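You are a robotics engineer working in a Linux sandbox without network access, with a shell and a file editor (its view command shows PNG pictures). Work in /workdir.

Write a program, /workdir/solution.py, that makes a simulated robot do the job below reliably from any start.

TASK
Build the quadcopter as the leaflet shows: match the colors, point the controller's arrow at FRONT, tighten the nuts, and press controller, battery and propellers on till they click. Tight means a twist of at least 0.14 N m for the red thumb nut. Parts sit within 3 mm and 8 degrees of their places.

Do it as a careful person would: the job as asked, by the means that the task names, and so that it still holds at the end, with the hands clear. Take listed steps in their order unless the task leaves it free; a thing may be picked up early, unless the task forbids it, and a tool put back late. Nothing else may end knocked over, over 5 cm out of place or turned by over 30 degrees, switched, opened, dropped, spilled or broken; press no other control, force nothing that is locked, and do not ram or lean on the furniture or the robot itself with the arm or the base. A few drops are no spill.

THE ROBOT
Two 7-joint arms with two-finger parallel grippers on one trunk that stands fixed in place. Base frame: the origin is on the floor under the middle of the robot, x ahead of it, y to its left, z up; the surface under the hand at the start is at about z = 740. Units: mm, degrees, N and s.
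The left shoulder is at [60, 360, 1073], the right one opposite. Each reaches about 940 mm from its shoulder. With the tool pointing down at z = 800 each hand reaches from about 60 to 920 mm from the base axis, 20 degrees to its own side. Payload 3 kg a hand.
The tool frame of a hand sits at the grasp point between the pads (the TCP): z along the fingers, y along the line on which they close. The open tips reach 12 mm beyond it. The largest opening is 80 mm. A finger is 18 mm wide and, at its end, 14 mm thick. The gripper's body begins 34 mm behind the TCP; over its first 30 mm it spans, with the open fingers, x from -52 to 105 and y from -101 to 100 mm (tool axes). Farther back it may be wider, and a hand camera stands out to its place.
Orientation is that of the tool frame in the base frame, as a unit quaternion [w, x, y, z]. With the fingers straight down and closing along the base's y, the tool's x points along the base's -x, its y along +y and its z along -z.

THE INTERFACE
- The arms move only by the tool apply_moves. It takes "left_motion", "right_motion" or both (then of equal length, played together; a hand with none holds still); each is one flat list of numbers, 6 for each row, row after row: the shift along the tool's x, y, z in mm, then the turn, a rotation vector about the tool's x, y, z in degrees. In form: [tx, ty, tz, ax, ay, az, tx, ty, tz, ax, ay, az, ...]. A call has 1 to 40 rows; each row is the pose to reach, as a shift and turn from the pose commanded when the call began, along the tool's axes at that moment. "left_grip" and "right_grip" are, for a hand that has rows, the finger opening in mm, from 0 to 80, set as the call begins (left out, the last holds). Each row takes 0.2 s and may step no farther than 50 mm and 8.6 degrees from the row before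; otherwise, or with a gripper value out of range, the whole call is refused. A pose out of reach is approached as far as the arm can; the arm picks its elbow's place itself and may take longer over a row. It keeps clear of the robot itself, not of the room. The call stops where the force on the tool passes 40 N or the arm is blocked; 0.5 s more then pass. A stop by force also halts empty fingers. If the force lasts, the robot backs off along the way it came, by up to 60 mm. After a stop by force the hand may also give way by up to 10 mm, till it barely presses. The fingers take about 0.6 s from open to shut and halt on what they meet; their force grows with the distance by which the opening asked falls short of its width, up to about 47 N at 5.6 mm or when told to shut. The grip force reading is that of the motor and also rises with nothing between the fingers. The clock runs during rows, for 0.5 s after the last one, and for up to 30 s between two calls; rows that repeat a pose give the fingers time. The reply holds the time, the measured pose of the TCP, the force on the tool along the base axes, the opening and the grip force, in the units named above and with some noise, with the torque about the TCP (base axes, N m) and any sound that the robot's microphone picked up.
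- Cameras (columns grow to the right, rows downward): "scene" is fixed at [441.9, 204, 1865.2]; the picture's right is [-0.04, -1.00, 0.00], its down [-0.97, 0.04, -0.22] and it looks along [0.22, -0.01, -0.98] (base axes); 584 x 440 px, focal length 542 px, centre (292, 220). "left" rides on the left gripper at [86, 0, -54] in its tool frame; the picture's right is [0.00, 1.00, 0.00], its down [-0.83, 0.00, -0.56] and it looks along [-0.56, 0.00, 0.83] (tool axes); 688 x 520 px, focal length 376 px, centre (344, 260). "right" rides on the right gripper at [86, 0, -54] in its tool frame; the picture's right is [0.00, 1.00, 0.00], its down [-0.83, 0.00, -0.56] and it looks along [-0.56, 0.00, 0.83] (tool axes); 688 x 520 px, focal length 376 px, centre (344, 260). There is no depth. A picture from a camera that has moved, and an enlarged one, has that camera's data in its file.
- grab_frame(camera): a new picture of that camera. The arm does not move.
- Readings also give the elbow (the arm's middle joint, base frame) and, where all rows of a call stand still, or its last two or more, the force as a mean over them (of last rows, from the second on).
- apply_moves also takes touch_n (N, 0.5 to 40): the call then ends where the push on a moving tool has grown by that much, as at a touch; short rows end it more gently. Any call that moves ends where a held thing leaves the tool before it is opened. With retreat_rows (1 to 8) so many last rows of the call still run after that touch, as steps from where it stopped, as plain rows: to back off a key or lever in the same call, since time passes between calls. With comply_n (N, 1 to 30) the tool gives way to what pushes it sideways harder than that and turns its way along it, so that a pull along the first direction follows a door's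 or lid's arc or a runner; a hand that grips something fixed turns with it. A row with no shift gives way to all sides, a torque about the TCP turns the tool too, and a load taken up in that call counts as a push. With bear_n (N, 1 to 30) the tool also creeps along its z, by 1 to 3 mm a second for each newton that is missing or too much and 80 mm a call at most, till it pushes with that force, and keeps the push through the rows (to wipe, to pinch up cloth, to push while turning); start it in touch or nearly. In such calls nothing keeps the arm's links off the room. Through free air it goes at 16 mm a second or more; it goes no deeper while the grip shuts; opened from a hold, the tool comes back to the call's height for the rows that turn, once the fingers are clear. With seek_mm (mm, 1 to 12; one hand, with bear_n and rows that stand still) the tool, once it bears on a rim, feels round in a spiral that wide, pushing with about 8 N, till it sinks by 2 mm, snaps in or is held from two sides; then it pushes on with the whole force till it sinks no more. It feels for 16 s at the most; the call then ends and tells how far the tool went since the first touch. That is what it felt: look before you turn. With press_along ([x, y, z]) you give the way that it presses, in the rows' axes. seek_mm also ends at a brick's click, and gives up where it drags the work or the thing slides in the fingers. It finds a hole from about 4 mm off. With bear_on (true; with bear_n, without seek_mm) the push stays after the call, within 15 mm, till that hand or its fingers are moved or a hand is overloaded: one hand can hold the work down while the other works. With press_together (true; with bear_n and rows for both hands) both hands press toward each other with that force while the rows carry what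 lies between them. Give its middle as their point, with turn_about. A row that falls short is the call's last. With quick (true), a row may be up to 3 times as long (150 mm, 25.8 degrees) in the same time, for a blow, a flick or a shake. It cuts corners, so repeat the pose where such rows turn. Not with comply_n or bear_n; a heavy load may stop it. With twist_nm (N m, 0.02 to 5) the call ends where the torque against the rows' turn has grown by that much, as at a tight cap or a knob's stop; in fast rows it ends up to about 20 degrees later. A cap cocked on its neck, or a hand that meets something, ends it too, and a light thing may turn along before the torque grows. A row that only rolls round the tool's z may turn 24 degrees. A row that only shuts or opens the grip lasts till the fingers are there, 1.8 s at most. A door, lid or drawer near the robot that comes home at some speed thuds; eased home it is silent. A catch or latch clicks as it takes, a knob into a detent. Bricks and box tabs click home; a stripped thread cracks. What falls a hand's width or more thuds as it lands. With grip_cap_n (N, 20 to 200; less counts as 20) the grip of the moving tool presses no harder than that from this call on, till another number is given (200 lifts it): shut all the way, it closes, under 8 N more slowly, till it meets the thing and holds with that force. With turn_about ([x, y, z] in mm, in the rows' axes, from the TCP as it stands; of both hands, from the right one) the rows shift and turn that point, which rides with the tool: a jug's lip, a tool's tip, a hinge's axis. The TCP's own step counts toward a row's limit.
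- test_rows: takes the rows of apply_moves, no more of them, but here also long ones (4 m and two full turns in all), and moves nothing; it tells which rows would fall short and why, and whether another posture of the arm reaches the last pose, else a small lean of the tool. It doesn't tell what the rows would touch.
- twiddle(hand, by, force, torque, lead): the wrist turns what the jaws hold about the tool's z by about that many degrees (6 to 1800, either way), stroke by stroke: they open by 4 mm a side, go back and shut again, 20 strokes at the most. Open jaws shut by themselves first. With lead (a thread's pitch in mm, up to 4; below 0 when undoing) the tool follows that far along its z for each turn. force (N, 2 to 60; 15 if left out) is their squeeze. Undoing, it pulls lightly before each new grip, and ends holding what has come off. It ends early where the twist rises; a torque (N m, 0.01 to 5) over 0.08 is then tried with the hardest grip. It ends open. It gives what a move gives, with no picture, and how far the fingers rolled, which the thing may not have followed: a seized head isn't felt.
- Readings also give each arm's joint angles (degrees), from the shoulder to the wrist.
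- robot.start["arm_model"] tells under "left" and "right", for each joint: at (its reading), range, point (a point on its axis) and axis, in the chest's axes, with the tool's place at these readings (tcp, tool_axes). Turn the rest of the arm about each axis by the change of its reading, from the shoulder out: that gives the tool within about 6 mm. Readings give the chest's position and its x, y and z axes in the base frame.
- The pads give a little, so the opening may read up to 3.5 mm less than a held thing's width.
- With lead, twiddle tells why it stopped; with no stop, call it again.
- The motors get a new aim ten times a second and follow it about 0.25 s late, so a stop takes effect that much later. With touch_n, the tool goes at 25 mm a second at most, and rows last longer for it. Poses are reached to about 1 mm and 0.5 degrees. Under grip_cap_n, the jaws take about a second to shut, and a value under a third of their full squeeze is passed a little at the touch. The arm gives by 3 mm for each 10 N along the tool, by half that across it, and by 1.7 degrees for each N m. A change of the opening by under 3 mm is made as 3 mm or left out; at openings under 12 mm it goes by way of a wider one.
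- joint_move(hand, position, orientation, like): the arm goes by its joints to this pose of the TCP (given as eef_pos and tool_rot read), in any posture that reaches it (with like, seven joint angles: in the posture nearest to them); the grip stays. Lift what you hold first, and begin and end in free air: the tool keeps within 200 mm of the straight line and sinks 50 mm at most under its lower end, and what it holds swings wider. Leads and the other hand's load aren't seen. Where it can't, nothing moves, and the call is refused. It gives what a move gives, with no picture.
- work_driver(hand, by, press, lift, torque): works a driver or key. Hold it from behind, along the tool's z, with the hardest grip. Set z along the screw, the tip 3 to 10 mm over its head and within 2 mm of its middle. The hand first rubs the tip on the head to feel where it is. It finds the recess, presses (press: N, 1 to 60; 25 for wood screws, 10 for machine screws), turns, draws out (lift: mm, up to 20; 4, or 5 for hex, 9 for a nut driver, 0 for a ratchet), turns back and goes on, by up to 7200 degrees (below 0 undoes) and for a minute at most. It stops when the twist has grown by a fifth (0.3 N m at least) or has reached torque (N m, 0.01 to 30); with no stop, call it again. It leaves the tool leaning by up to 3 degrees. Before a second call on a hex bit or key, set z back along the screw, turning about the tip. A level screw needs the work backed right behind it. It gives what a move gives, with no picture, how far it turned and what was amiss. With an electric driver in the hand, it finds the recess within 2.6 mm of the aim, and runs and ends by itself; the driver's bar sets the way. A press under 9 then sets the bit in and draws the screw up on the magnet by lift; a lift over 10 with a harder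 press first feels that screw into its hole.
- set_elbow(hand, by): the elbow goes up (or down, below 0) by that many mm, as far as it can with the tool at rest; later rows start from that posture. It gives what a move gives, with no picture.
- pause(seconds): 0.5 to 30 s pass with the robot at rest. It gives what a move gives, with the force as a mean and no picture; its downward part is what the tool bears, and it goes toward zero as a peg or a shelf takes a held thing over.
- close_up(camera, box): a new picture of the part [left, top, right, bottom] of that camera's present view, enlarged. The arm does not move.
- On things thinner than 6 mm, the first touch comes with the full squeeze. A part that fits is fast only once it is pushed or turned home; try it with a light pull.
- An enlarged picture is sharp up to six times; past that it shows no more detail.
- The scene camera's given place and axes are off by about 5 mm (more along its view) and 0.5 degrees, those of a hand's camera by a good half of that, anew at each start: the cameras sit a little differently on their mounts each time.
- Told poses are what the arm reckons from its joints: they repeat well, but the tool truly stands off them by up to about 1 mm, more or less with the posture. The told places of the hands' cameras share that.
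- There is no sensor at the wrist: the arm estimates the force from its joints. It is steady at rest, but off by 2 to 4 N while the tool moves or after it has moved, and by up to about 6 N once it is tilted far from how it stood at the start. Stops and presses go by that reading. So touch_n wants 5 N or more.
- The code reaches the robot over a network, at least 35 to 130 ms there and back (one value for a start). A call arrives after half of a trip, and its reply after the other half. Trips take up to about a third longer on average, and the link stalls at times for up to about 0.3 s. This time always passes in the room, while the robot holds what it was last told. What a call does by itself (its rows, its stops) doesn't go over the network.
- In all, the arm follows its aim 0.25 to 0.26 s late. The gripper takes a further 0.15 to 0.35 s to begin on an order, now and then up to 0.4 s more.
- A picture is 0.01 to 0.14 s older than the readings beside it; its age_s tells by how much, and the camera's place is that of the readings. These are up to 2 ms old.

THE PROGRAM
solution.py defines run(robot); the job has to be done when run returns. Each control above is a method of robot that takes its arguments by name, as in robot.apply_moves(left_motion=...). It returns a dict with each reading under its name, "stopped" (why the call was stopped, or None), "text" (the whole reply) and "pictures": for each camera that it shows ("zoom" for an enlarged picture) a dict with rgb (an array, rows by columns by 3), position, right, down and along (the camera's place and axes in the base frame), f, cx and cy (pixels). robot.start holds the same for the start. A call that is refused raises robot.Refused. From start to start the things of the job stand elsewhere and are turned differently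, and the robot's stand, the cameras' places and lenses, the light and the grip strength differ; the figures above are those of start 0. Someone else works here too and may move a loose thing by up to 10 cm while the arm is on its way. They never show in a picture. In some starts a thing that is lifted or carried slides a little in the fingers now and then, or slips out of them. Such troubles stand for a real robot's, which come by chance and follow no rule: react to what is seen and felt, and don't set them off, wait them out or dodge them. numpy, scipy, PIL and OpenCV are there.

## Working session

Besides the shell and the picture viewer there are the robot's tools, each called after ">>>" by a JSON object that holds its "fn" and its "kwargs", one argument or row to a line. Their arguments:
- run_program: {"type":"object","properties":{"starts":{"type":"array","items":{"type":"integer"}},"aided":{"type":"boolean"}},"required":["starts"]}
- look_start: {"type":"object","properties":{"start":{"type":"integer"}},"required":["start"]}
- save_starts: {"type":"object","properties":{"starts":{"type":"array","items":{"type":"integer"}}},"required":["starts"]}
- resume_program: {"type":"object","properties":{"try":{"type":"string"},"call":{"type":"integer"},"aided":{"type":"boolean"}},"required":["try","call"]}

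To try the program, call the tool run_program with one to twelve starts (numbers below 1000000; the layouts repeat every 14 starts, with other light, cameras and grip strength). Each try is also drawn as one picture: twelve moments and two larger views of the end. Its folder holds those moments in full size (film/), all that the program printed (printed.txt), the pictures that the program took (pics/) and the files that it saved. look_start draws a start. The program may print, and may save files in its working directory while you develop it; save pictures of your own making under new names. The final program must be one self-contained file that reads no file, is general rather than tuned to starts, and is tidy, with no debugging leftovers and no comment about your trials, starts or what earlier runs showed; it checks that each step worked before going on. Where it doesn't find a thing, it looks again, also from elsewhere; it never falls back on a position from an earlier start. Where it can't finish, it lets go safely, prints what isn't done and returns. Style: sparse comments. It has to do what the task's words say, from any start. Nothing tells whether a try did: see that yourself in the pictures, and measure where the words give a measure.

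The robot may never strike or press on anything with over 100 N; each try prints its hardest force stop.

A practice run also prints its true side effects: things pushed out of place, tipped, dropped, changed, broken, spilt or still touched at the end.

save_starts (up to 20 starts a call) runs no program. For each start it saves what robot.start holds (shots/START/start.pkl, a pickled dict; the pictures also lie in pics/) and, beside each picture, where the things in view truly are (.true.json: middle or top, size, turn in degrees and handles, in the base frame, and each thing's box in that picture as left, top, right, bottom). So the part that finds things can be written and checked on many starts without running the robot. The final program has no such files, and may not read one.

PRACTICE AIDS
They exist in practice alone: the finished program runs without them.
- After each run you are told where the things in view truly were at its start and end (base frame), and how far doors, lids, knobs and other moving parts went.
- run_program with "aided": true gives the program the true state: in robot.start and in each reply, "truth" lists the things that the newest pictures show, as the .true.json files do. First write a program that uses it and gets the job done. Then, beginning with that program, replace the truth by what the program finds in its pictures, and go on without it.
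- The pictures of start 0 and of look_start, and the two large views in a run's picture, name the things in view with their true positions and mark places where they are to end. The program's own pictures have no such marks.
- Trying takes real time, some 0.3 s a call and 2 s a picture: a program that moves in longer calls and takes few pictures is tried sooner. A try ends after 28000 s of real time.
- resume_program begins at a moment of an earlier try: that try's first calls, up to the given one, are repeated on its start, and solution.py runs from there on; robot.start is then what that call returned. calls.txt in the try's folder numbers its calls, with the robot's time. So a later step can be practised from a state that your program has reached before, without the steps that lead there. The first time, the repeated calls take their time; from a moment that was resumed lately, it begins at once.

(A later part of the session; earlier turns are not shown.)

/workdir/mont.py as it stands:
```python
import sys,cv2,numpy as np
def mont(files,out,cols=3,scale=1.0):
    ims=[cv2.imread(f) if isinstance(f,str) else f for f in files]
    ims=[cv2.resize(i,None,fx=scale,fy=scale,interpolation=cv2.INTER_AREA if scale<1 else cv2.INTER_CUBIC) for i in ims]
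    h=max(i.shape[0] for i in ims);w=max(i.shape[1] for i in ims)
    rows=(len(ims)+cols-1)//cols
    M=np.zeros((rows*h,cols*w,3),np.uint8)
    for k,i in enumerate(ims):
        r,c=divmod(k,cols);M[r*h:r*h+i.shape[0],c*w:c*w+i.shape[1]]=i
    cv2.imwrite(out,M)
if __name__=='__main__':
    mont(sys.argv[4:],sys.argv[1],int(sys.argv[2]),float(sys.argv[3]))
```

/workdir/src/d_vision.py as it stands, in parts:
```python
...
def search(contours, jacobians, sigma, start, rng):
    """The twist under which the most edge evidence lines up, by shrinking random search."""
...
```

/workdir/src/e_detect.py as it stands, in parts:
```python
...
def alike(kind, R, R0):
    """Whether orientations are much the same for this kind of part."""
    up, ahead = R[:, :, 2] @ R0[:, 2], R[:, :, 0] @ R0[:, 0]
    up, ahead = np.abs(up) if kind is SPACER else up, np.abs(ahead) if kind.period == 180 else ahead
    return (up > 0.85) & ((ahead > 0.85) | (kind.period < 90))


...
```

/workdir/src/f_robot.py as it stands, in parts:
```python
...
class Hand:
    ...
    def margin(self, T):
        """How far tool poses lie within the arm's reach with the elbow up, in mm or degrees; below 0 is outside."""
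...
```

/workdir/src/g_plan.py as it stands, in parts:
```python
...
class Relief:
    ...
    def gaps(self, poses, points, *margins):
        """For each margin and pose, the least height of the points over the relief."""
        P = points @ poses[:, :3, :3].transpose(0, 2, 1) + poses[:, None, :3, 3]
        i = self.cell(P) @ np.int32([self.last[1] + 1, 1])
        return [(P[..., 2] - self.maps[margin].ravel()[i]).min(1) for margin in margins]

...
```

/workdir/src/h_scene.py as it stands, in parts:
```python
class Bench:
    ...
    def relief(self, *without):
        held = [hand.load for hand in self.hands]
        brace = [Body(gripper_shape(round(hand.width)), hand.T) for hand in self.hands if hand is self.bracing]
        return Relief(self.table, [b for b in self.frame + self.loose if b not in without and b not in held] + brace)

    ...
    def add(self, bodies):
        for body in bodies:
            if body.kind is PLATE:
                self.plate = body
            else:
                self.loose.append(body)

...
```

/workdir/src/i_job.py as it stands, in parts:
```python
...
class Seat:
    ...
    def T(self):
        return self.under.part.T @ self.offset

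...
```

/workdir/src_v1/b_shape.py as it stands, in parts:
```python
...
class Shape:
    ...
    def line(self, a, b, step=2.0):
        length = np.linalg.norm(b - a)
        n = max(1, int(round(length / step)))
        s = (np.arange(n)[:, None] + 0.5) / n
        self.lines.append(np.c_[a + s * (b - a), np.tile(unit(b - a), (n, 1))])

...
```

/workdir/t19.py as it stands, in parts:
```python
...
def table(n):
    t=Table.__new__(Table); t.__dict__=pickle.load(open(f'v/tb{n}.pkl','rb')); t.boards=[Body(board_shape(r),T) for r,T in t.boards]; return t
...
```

```bash
cd /workdir
cat > off.py <<'E'
"""offline access to checkpoints: g, job = off.load('runs/020_start17', call or None)"""
import os
os.environ['OMP_NUM_THREADS'] = os.environ['OPENBLAS_NUM_THREADS'] = '1'
import pickle, glob, re, dev, numpy as np
np.set_printoptions(suppress=True, linewidth=200, precision=2)
g = dev.load()
g.setdefault('note', lambda *a: None); g.setdefault('show', lambda *a: None)
def cks(run): return sorted(int(re.search(r'ck(\d+)', f).group(1)) for f in glob.glob(run + '/ck*.pkl'))
def load(run, call=None):
    c = cks(run); call = c[-1] if call is None else (c[0] if call == 0 else max(k for k in c if k <= call))
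    class U(pickle.Unpickler):
        def persistent_load(self, p):
            return {'robot': lambda: None, 'kind': lambda: g['KINDS'][p[1]], 'shape': lambda: g['KINDS'][p[1]].shape, 'reply': lambda: {}, 'class': lambda: g[p[1]]}[p[0]]()
    return U(open(f'{run}/ck{call}.pkl', 'rb')).load()
def why(job, part):
    H = g['HANDLING'][part.kind]; G, width, _, final = H.grips; relief = job.relief(part)
    poses = np.array(H.alike(part.T))
    down, level = -poses[:, 2, :3] @ G[:, :3, 2].T, np.abs(poses[:, 2, :3] @ G[:, :3, 1].T)
    p, k = np.nonzero((down > 0.2) & (level < 0.4)); T = poses[p] @ G[k]
    reach = np.max([h.margin(T) for h in job.hands], 0)
    for w in sorted(set(width)):
        i = np.flatnonzero(width[k] == w)
        if len(i):
            jaw = relief.gaps(T[i], g['jaw_points'](w), 2)[0]; palm = relief.gaps(T[i], g['PALM_POINTS'], 5)[0]; r = reach[i] > 0
            print(f'   w{w} n{len(i)} reach {r.sum()} (best {reach[i].max():.0f}) jaw {(jaw > .9).sum()} palm {(palm > 3).sum()} r&j {(r & (jaw > .9)).sum()} r&p {(r & (palm > 3)).sum()} all {(r & (jaw > .9) & (palm > 3)).sum()}; best jaw in reach {jaw[r].max(initial=-99):.1f}')
def picture(job, path, *without):
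    import cv2
    m = job.relief(*without).maps[2] - job.table.z
    im = cv2.applyColorMap(np.clip(np.sqrt(np.maximum(m, 0)) * 16, 0, 255).astype(np.uint8), cv2.COLORMAP_TURBO)
    im[np.kron(job.table.inset, np.ones((2, 2))) < 0] //= 2
    cv2.imwrite(path, im[::-1, ::-1][40:-20])
E
cat dev.py; cat > t20.py <<'E'
import off, sys
from off import g, np
for run, call in [('runs/020_start17', None), ('runs/020_start27', None), ('runs/020_start16', 130)]:
    job = off.load(run, call)
    for part in job.loose:
        if 'arm' in part.kind.name:
            print(run, part.kind.name, part.middle, round(g['tilt'](part.T)), 'motor axis', part.T[:3, 2], 'x', part.T[:3, 0], round(part.quality, 2))
            off.why(job, part)
    off.picture(job, f'v/rel{run[-2:]}.png')
E
python3 t20.py && python3 mont.py v/m.png 1 0.8 v/rel17.png v/rel27.png v/rel16.png
```

```text
import glob,pickle,json,sys,time
def load(upto='z'):
    g={'note':lambda *a:None,'show':lambda *a:None}
    for f in sorted(glob.glob('/workdir/src/*.py')):
        if f.split('/')[-1][0]<=upto: exec(compile(open(f).read(),f,'exec'),g)
    return g
runs/020_start17 orange arm [866.27 517.4  754.32] 96 motor axis [ 0.99  0.12 -0.1 ] x [-0.11  0.99  0.07] 0.79
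   w7.8 n298 reach 0 (best -55) jaw 89 palm 45 r&j 0 r&p 0 all 0; best jaw in reach -99.0
   w27.6 n146 reach 0 (best -26) jaw 8 palm 0 r&j 0 r&p 0 all 0; best jaw in reach -99.0
runs/020_start27 orange arm [840.31 233.28 755.74] 126 motor axis [ 0.8  -0.1  -0.59] x [0.22 0.96 0.14] 0.79
   w27.6 n144 reach 0 (best -69) jaw 24 palm 21 r&j 0 r&p 0 all 0; best jaw in reach -99.0
runs/020_start16 blue arm [816.69 463.98 777.1 ] 0 motor axis [0. 0. 1.] x [ 1.  0. -0.] 0.77
   w17.8 n346 reach 176 (best 39) jaw 245 palm 268 r&j 132 r&p 166 all 123; best jaw in reach 26.5
   w27.6 n752 reach 158 (best 37) jaw 752 palm 559 r&j 158 r&p 132 all 132; best jaw in reach 40.3
```

View /workdir/v/m.png

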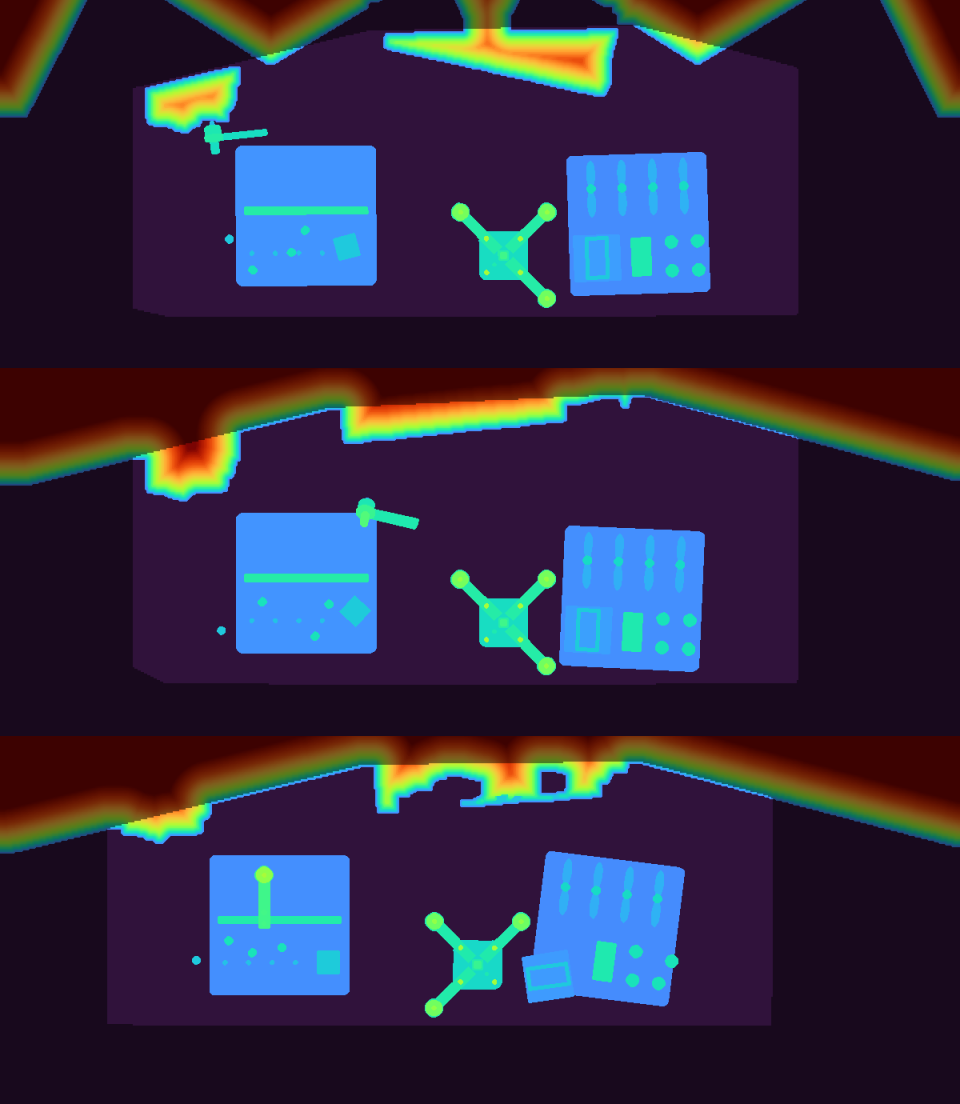

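```bash
cd /workdir && ls runs/020_start25/*.jpg | sed 's/.*\///' | grep -v reg | tr '\n' ' '; python3 mont.py v/m.png 2 0.62 runs/020_start25/s0094_pick.jpg runs/020_start25/s0201_pick.jpg runs/020_start25/s0234_pick.jpg runs/020_start25/s0263_pick.jpg
```

```text
s0023_survey.jpg s0029_exam.jpg s0032_pick.jpg s0038_put.jpg s0048_exam.jpg s0051_pick.jpg s0073_pick.jpg s0094_pick.jpg s0124_survey.jpg s0127_pick.jpg s0133_put.jpg s0143_exam.jpg s0146_pick.jpg s0169_pick.jpg s0196_survey.jpg s0201_pick.jpg s0206_exam.jpg s0229_survey.jpg s0234_pick.jpg s0259_survey.jpg s0263_pick.jpg s0269_put.jpg s0278_exam.jpg s0281_pick.jpg s0307_survey.jpg s0311_pick.jpg s0317_put.jpg s0326_exam.jpg s0330_pick.jpg 
```

View /workdir/v/m.png

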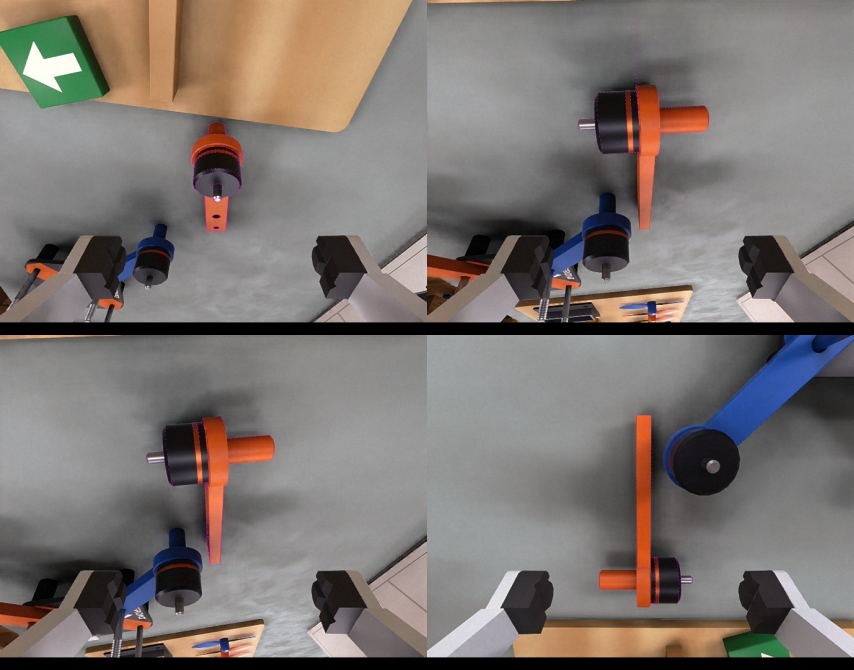

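```bash
cd /workdir && cat > t22.py <<'E'
import cv2, glob, numpy as np, sys
tiles=[]
for s in (14,15,16,17,18,20,21,22,24,25,26,27):
    H=np.zeros((200,300,3),np.float32)
    for ch,pat in enumerate(('survey','pick','reg')):
        for f in sorted(glob.glob(f'runs/020_start{s}/s*_{pat}.jpg'))[:12]:
            im=cv2.imread(f)[...,::-1].astype(np.float32)/0.95
            sm=cv2.GaussianBlur(im,(0,0),2); ok=np.abs(sm-im).max(2)<7
            r,g,b=np.moveaxis(np.log(sm[ok]+10),-1,0)
            x=((r-g)*125).astype(int); y=199-((g-b+0.4)*100).astype(int); k=(x>40)&(x<300)&(y>=0)&(y<200)
            np.add.at(H[...,ch],(y[k],x[k]),1)
    im=np.clip(np.log1p(H)*45,0,255).astype(np.uint8)
    for v in (0.5,1.0,1.5,2.0): cv2.line(im,(int(v*125),0),(int(v*125),199),(90,90,90))
    for v in (0,0.5,1.0): cv2.line(im,(0,199-int((v+.4)*100)),(299,199-int((v+.4)*100)),(90,90,90))
    cv2.putText(im,str(s),(3,15),0,0.5,(255,255,255)); tiles.append(im)
cv2.imwrite('v/m.png',np.vstack([np.hstack(tiles[i:i+4]) for i in (0,4,8)]))
E
python3 t22.py
```

```text
(no output)
```

View /workdir/v/m.png

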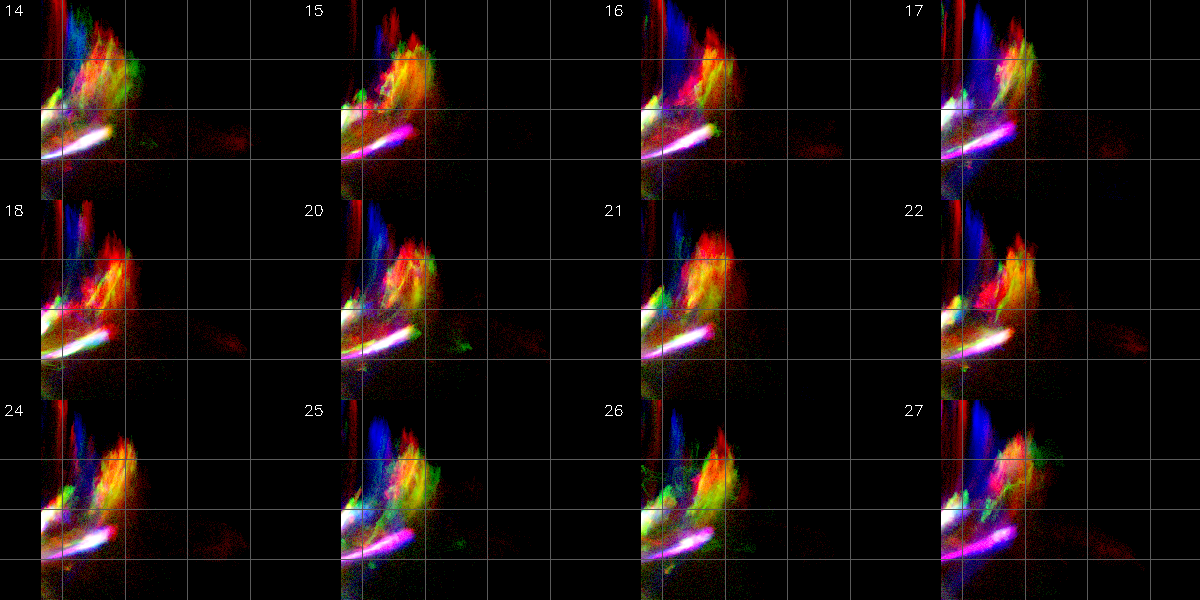

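```bash
cd /workdir && wc -l src/*.py x/*.py && ls runs | tail -30
```

```text
    83 src/a_geom.py
   135 src/b_shape.py
   166 src/c_models.py
   255 src/d_vision.py
   310 src/e_detect.py
   203 src/f_robot.py
   244 src/g_plan.py
   205 src/h_scene.py
   358 src/i_job.py
     1 x/all.py
     1 x/arms.py
    67 x/dev.py
    10 x/e1.py
     5 x/e2.py
    38 x/e3.py
    16 x/e4.py
     8 x/full.py
    21 x/survey.py
  2126 total
008_start10
008_start11
008_start12
008_start13
008_start7
008_start8
008_start9
009_start5
010_start5
011_start5
012_start5
013_start5
014_start5
015_start5
016_start5
017_start5
018_start5
019_start5
020_start14
020_start15
020_start16
020_start17
020_start18
020_start20
020_start21
020_start22
020_start24
020_start25
020_start26
020_start27
```

```bash
cd /workdir && cat src/a_geom.py src/b_shape.py src/c_models.py
```

```text
import contextlib
import functools
import itertools

import cv2
import numpy as np
from scipy import ndimage
from scipy.spatial.transform import Rotation

X, Y, Z = np.eye(3)


def unit(v):
    v = np.asarray(v, float)
    return v / np.maximum(np.linalg.norm(v, axis=-1, keepdims=True), 1e-9)


def turn(axis, degrees):
    return Rotation.from_rotvec(unit(axis) * np.radians(degrees)).as_matrix()


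def pose(p=(0, 0, 0), R=None):
    T = np.eye(4)
    T[:3, 3] = p
    if R is not None:
        T[:3, :3] = R
    return T


def flat(x=0, y=0, z=0, yaw=0):
    return pose((x, y, z), turn(Z, yaw))


def inverse(T):
    return np.linalg.inv(T)


def apply(T, P):
    return np.asarray(P, float) @ T[:3, :3].T + T[:3, 3]


def shifted(T, d):
    return pose(T[:3, 3] + d, T[:3, :3])


def twist(d):
    """Pose from a shift in mm and a rotation vector in degrees."""
    return pose(d[:3], Rotation.from_rotvec(np.radians(d[3:])).as_matrix())


def untwist(T):
    return np.r_[T[:3, 3], np.degrees(Rotation.from_matrix(T[:3, :3]).as_rotvec())]


def distance(A, B):
    return float(np.linalg.norm(A[:3, 3] - B[:3, 3]))


def angle(A, B):
    return float(np.linalg.norm(untwist(inverse(A) @ B)[3:]))


def heading(v):
    return float(np.degrees(np.arctan2(v[1], v[0])))


def tilt(T):
    return float(np.degrees(np.arccos(np.clip(T[2, 2], -1, 1))))


def wrap(a, period=360):
    return (a + period / 2) % period - period / 2


def grid(*axes):
    return np.stack(np.meshgrid(*axes, indexing="ij"), -1).reshape(-1, len(axes)).astype(float)


def circle(n):
    a = (np.arange(n) + 0.5) * 2 * np.pi / n
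    return np.c_[np.cos(a), np.sin(a), np.zeros(n)]


NONE, ORANGE, BLUE, RED, YELLOW, GREEN, WHITE, BLACK, GREY, METAL, HOLE, WOOD, TABLE, ROBOT = range(14)


class Shape:
    """A union of convex solids, with points sampled along its edges."""

    def __init__(self):
        self.solids, self.rods, self.lines, self.points = [], [], [], []

    def solid(self, corners, normals, offsets, colour):
        middle = (corners.min(0) + corners.max(0)) / 2
        radius = np.linalg.norm(corners - middle, axis=1).max()
        self.solids.append((normals, offsets, colour, middle, radius))
        self.points.append(corners)

    def line(self, a, b, step=2.0):
        length = np.linalg.norm(b - a)
        n = max(1, int(round(length / step)))
        s = (np.arange(n)[:, None] + 0.5) / n
        self.lines.append(np.c_[a + s * (b - a), np.tile(unit(b - a), (n, 1))])

    def prism(self, outline, z0, z1, colour, at=np.eye(4), edges=True):
        """Outline counter-clockwise; z0 == z1 makes a painted mark."""
        outline = np.asarray(outline, float)
        painted = z0 == z1
        low, top = (apply(at, np.c_[outline, np.full(len(outline), z)]) for z in (z0, z1 + 0.02 * painted))
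        up = at[:3, 2]
        sides = unit(np.cross(np.roll(low, -1, 0) - low, up))
        normals = np.r_[sides, [up, -up]]
        self.solid(np.r_[low, top], normals, (normals * np.r_[low, top[:1], low[:1]]).sum(1), colour)
        for i in range(len(outline) if edges else 0):
            self.line(top[i - 1], top[i])
            if not painted:
                self.line(low[i - 1], low[i])
                if sides[i - 1] @ sides[i] < 0.7:
                    self.line(low[i], top[i])

    def box(self, x0, x1, y0, y1, z0, z1, colour, at=np.eye(4), edges=True):
        self.prism([(x0, y0), (x1, y0), (x1, y1), (x0, y1)], z0, z1, colour, at, edges)

    def rod(self, x, y, z0, z1, r0, colour, r1=None, rims=(0, 1)):
        """An upright cylinder or cone; z0 == z1 makes a painted disc."""
        r1 = r0 if r1 is None else r1
        ends = np.array([[x, y, z0], [x, y, z1 + 0.02 * (z0 == z1)]], float)
        out = circle(16)
        sides = unit(out + Z * (r0 - r1) / (ends[1, 2] - z0))
        low, top = ends[0] + out * r0 * 0.99, ends[1] + out * r1 * 0.99
        normals = np.r_[sides, [Z, -Z]]
        self.solid(np.r_[low, top], normals, (normals * np.r_[low, top[:1], low[:1]]).sum(1), colour)
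        for i in rims if z1 > z0 else (1,):
            r = (r0, r1)[i]
            out = circle(int(np.clip(r * 3.5, 12, 40)))
            self.lines.append(np.c_[ends[i] + out * r, np.cross(Z, out)])
        if z1 - z0 > 1.5:
            self.rods.append((ends, r0, r1))

    def encloses(self, P, margin=0.0):
        return np.any([(P @ normals.T - offsets).max(1) < margin for normals, offsets, *_ in self.solids], axis=0)

    def skin(self):
        """Points spread evenly over the surface in random order, with their normals and colours."""
        rng, faces = np.random.default_rng(0), []
        for corners, (normals, _, colour, *_) in zip(self.points, self.solids):
            low, top = np.split(corners, 2)
            for i in range(len(low)):
                j = (i + 1) % len(low)
                faces += [(low[i], low[j], top[j], normals[i], colour), (low[i], top[i], top[j], normals[i], colour),
                          (top[i], top[j], top.mean(0), normals[-2], colour),
                          (low[i], low[j], low.mean(0), normals[-1], colour)]
        a, b, c, normal, colour = map(np.array, zip(*faces))
        area = np.linalg.norm(np.cross(b - a, c - a), axis=1) / 2
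        i = rng.choice(len(area), int(np.clip(area.sum() / 10, 400, 6000)), p=area / area.sum())
        mix = rng.dirichlet([1, 1, 1], len(i))
        P = a[i] * mix[:, :1] + b[i] * mix[:, 1:2] + c[i] * mix[:, 2:]
        open_air = ~self.encloses(P + 0.01 * normal[i])
        return P[open_air], normal[i][open_air], colour[i][open_air]

    def corners(self):
        return np.concatenate(self.points)

    def middle(self):
        return (self.corners.min(0) + self.corners.max(0)) / 2

    def balls(self):
        return np.array([solid[3] for solid in self.solids]).reshape(-1, 3), np.array([solid[4] for solid in self.solids])

    def cloud(self):
        return np.concatenate([self.skin[0], self.corners] + [line[::2, :3] for line in self.lines])

    def edges(self, eye):
        """Points and tangents of the sharp edges and of the rods' outlines as seen from eye."""
        found = list(self.lines)
        for ends, r0, r1 in self.rods:
            d, height = eye - ends[0], ends[1, 2] - ends[0, 2]
            c = (r0 + (r1 - r0) * d[2] / height) / max(np.hypot(d[0], d[1]), 1e-6)
            if abs(c) < 0.95:
                n = max(2, int(round(height / 1.5)))
                s = (np.arange(n)[:, None] + 0.5) / n
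                for a in np.arctan2(d[1], d[0]) + np.array([-1, 1]) * np.arccos(c):
                    out = np.array([np.cos(a), np.sin(a), 0])
                    low, top = ends[0] + out * r0, ends[1] + out * r1
                    found.append(np.c_[low + s * (top - low), np.tile(unit(top - low), (n, 1))])
        found = np.concatenate(found)
        return found[:, :3], found[:, 3:]


def cast(eye, rays, bodies):
    """Distance and colour of the first hit along each ray; bodies are (shape, pose) pairs."""
    depth, colour = np.full(len(rays), np.inf), np.zeros(len(rays), int)
    for shape, T in bodies:
        o, d = (eye - T[:3, 3]) @ T[:3, :3], rays @ T[:3, :3]
        middles, radii = shape.balls
        near = ((middles - o) @ d.T) ** 2 > (((middles - o) ** 2).sum(1) - radii ** 2)[:, None]
        for k in np.flatnonzero(near.any(1)):
            normals, offsets, paint, *_ = shape.solids[k]
            i = np.flatnonzero(near[k])
            slope = normals @ d[i].T + 1e-12
            t = (offsets - normals @ o)[:, None] / slope
            enter, leave = np.where(slope < 0, t, -np.inf).max(0), np.where(slope < 0, np.inf, t).min(0)
            hit = (enter < leave) & (enter > 0) & (enter < depth[i])
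            depth[i[hit]], colour[i[hit]] = enter[hit], paint
    return depth, colour


def rounded(half_x, half_y, radius, n=4):
    a = np.linspace(0, np.pi / 2, n + 1)
    return [(sx * (half_x - radius) + radius * np.cos(b), sy * (half_y - radius) + radius * np.sin(b))
            for k, (sx, sy) in enumerate([(1, 1), (-1, 1), (-1, -1), (1, -1)]) for b in a + k * np.pi / 2]


POST, PIN, MOTOR = 45.0, 24.0, 115.0
CORNERS = (45, 135, 225, 315)


def around(radius, degrees):
    return radius * turn(Z, degrees)[:2, 0]


def plate_shape(front_left, front_right):
    """FRONT is along x."""
    s = Shape()
    s.patches = front_left, front_right
    s.prism(rounded(43.7, 43.7, 11.5), 19.8, 24, BLACK)
    for a in CORNERS:
        s.rod(*around(POST, a), 0, 19.8, 6.9, BLACK, rims=(0,))
        s.rod(*around(POST, a), 24, 63.5, 2.85, METAL, rims=(0,))
        s.rod(*around(POST, a), 63.5, 64.9, 2.85, METAL, 2, rims=(1,))
        s.rod(*around(PIN, a), 24, 29.8, 1.9, METAL)
        s.prism([(13.9, -12.1), (50, -12.1), (55.8, 0), (50, 12.1), (13.9, 12.1)], 24, 24,
                s.patches[a // 90 % 2], flat(yaw=a))
    s.box(-7.9, 7.9, -7.9, 7.9, 24, 32.2, BLACK)
    s.box(-4.85, 4.85, -4.85, 4.85, 32.2, 38.3, GREY)
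    s.prism([(24, -5.6), (32.3, 0), (24, 5.6)], 24, 24, WHITE)
    return s


def arm_shape(colour):
    """The motor's axis is z and the bar runs along -x."""
    s = Shape()
    s.box(-98.8, -13, -8.9, 8.9, 24.1, 31.9, colour)
    s.rod(0, 0, 0.3, 24.1, 5.85, colour, rims=(0,))
    s.rod(0, 0, 24.1, 31.9, 15.9, colour)
    s.rod(0, 0, 31.9, 34.6, 13.8, BLACK, rims=(0,))
    s.rod(0, 0, 34.6, 36.7, 13.8, METAL)
    s.rod(0, 0, 36.7, 48.3, 13.8, BLACK, rims=())
    s.rod(0, 0, 48.3, 49.9, 13.8, BLACK, 12.4)
    s.rod(0, 0, 49.9, 58, 2.45, METAL, rims=(0,))
    s.rod(0, 0, 58, 58.9, 2.45, METAL, 1.7, rims=(1,))
    for z in (24.05, 31.9):
        s.rod(POST - MOTOR, 0, z, z, 3.5, HOLE)
        s.rod(PIN - MOTOR, 0, z, z, 2.55, HOLE)
    return s


def controller_shape():
    """The arrow points along x."""
    s = Shape()
    s.box(-19.7, 19.7, -19.7, 19.7, 0.1, 11.9, GREEN)
    s.prism([(1.3, -13.1), (16.7, 0), (1.3, 13.1)], 11.9, 11.9, WHITE)
    s.box(-15.2, 1.3, -4.5, 4.5, 11.9, 11.9, WHITE)
    return s


def spacer_shape():
    s = Shape()
    s.rod(0, 0, 0.2, 19.7, 6.45, METAL)
    for z in (0.15, 19.7):
        s.rod(0, 0, z, z, 3.35, HOLE)
    return s


def deck_shape():
    """The bay is long along x."""
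    s = Shape()
    s.box(-41.8, 41.8, -41.8, 41.8, 0.1, 3, BLACK)
    for a in CORNERS:
        s.rod(*around(POST, a), 3, 3, 3.5, HOLE)
    for a in (0, 180):
        s.box(-38.2, 38.2, 17.4, 20.3, 3, 11.9, GREY, flat(yaw=a))
        s.box(35.3, 38.2, -17.4, 17.4, 3, 11.9, GREY, flat(yaw=a))
    return s


def nut_shape():
    s = Shape()
    s.rod(0, 0, 0.1, 8.5, 7.35, RED, rims=(0,))
    s.rod(0, 0, 8.5, 19.9, 10.75, RED)
    for z in (0.05, 19.9):
        s.rod(0, 0, z, z, 3.25, HOLE)
    return s


def battery_shape():
    s = Shape()
    s.box(-34.75, 34.75, -16.8, 16.8, 0.1, 23, YELLOW)
    return s


def propeller_shape(colour):
    """The blades lie along x."""
    s = Shape()
    s.rod(0, 0, 0.1, 13.3, 6.85, colour, rims=(0,))
    s.rod(0, 0, 13.3, 16.9, 6.85, colour, 4.9, rims=(1,))
    side = [(6.5, 2.8), (12, 4.2), (20, 5.9), (30, 6.3), (40, 5.5), (47, 3.8), (50.9, 1)]
    outline = [(x, -y) for x, y in side] + side[::-1]
    for a in (0, 180):
        s.prism(outline, -0.3, 0.3, colour, flat(0, 0, 4.2, a) @ pose(R=turn(X, -18 if colour == ORANGE else 18)))
    return s


def board_shape(rack):
    s = Shape()
    s.prism(rounded(129.4, 129.4, 9), 0, 8, WOOD)
    for x, y in [(-70, 102 - 44 * i) if rack else (70, 87 - 58 * i) for i in range(4)]:
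        s.rod(x, y, 8, 17, 2.7, WOOD, rims=())
    if rack:
        s.box(4.5, 15.5, -114.5, 114.5, 8, 32, WOOD)
    return s


class Kind:
    """A sort of part: its telling colour, how many there are, its ways to rest besides upright and the turn that leaves it alike."""

    def __init__(self, name, shape, colour, count, rests, period=360, wobble=6):
        self.name, self.shape, self.colour, self.count, self.period = name, shape, colour, count, period
        self.wobble, self.rests = wobble, [turn(Y, pitch) @ turn(X, roll) for roll, pitch in [(0, 0)] + rests]


COLOUR_NAMES = {BLUE: "blue", ORANGE: "orange"}
ARM_RESTS = [(0, -14), (97, -4), (-97, -4), (125, -10), (-125, -10), (70, -8), (-70, -8), (180, -15)]
PLATE = Kind("plate", plate_shape(BLUE, ORANGE), BLUE, 1, [])
ARMS = {c: Kind(f"{name} arm", arm_shape(c), c, 2, ARM_RESTS) for c, name in COLOUR_NAMES.items()}
CONTROLLER = Kind("controller", controller_shape(), GREEN, 1, [(9, 0), (90, 0), (-90, 0), (0, 90), (0, -90), (180, 0)])
SPACER = Kind("spacer", spacer_shape(), METAL, 4, [(90, 0)], 15, 1)
DECK = Kind("deck", deck_shape(), METAL, 1, [(6, 0)], 180)
NUT = Kind("nut", nut_shape(), RED, 4, [(75, 0), (180, 0)], 15)
BATTERY = Kind("battery", battery_shape(), YELLOW, 1, [(9, 0), (90, 0)], 180)
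PROPELLERS = {c: Kind(f"{name} propeller", propeller_shape(c), c, 2, [(90, 0), (180, 7)], 180)
              for c, name in COLOUR_NAMES.items()}
KINDS = [PLATE, *ARMS.values(), CONTROLLER, BATTERY, NUT, *PROPELLERS.values(), DECK, SPACER]

FINGER_LINES = np.array([
    [8.45, 0, -4.59, 8.61, 8.36, -4.75], [-8.87, 0.12, -4.69, -8.89, 7.69, -4.89], [8.48, 9.42, 9.48, 8.55, 9.37, -4.25],
    [8.34, 14.26, 9.09, 8.56, 14.31, -4.27], [7.63, 0, 10.98, 7.67, 13.52, 11.24], [8.5, 7.96, -5.17, -8.5, 7.98, -5.14],
    [-9.29, 7.93, -5.06, -10.03, 13.42, -14.71], [8.65, 15.56, -5.07, 9.39, 20.44, -13.52],
    [-9.06, -0.06, 1.78, -9.06, 0.01, -4.06]]).reshape(-1, 2, 3)
NOMINAL_MOUNT = twist(np.array([86, 0, -54, -26.8, -26.8, 87.07]))


def finger_lines(width):
    """The fingers' edges that their own camera sees."""
    s = Shape()
    for side in (1, -1):
        for a, b in (FINGER_LINES + Y * width / 2) * (1, side, 1):
            s.line(a, b, 1.0)
    return s


def gripper_boxes(width):
    """Boxes (x0, x1, y0, y1, z0, z1) round the gripper, in the tool frame; the first six are the fingers."""
    w = width / 2
    fingers = [(-9, 9, w, w + 14.5, -5, 12), (-10, 10, w + 7, w + 22, -16, -5), (-11, 11, w + 12, w + 28, -34, -16)]
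    fingers += [(x0, x1, -y1, -y0, z0, z1) for x0, x1, y0, y1, z0, z1 in fingers]
    return np.array(fingers + [
        (-16, 16, -98, 98, -44, -34), (-23, 23, -103, 103, -100, -44), (-53, -28, -17, 17, -86, -44),
        (74, 105, -17, 17, -80, -48), (23, 80, -8, 8, -100, -64), (-46, 46, -46, 46, -200, -94)], float)


@functools.lru_cache(maxsize=None)
def gripper_shape(width):
    s = Shape()
    for box in gripper_boxes(width):
        s.box(*box, ROBOT, edges=False)
    return s
```

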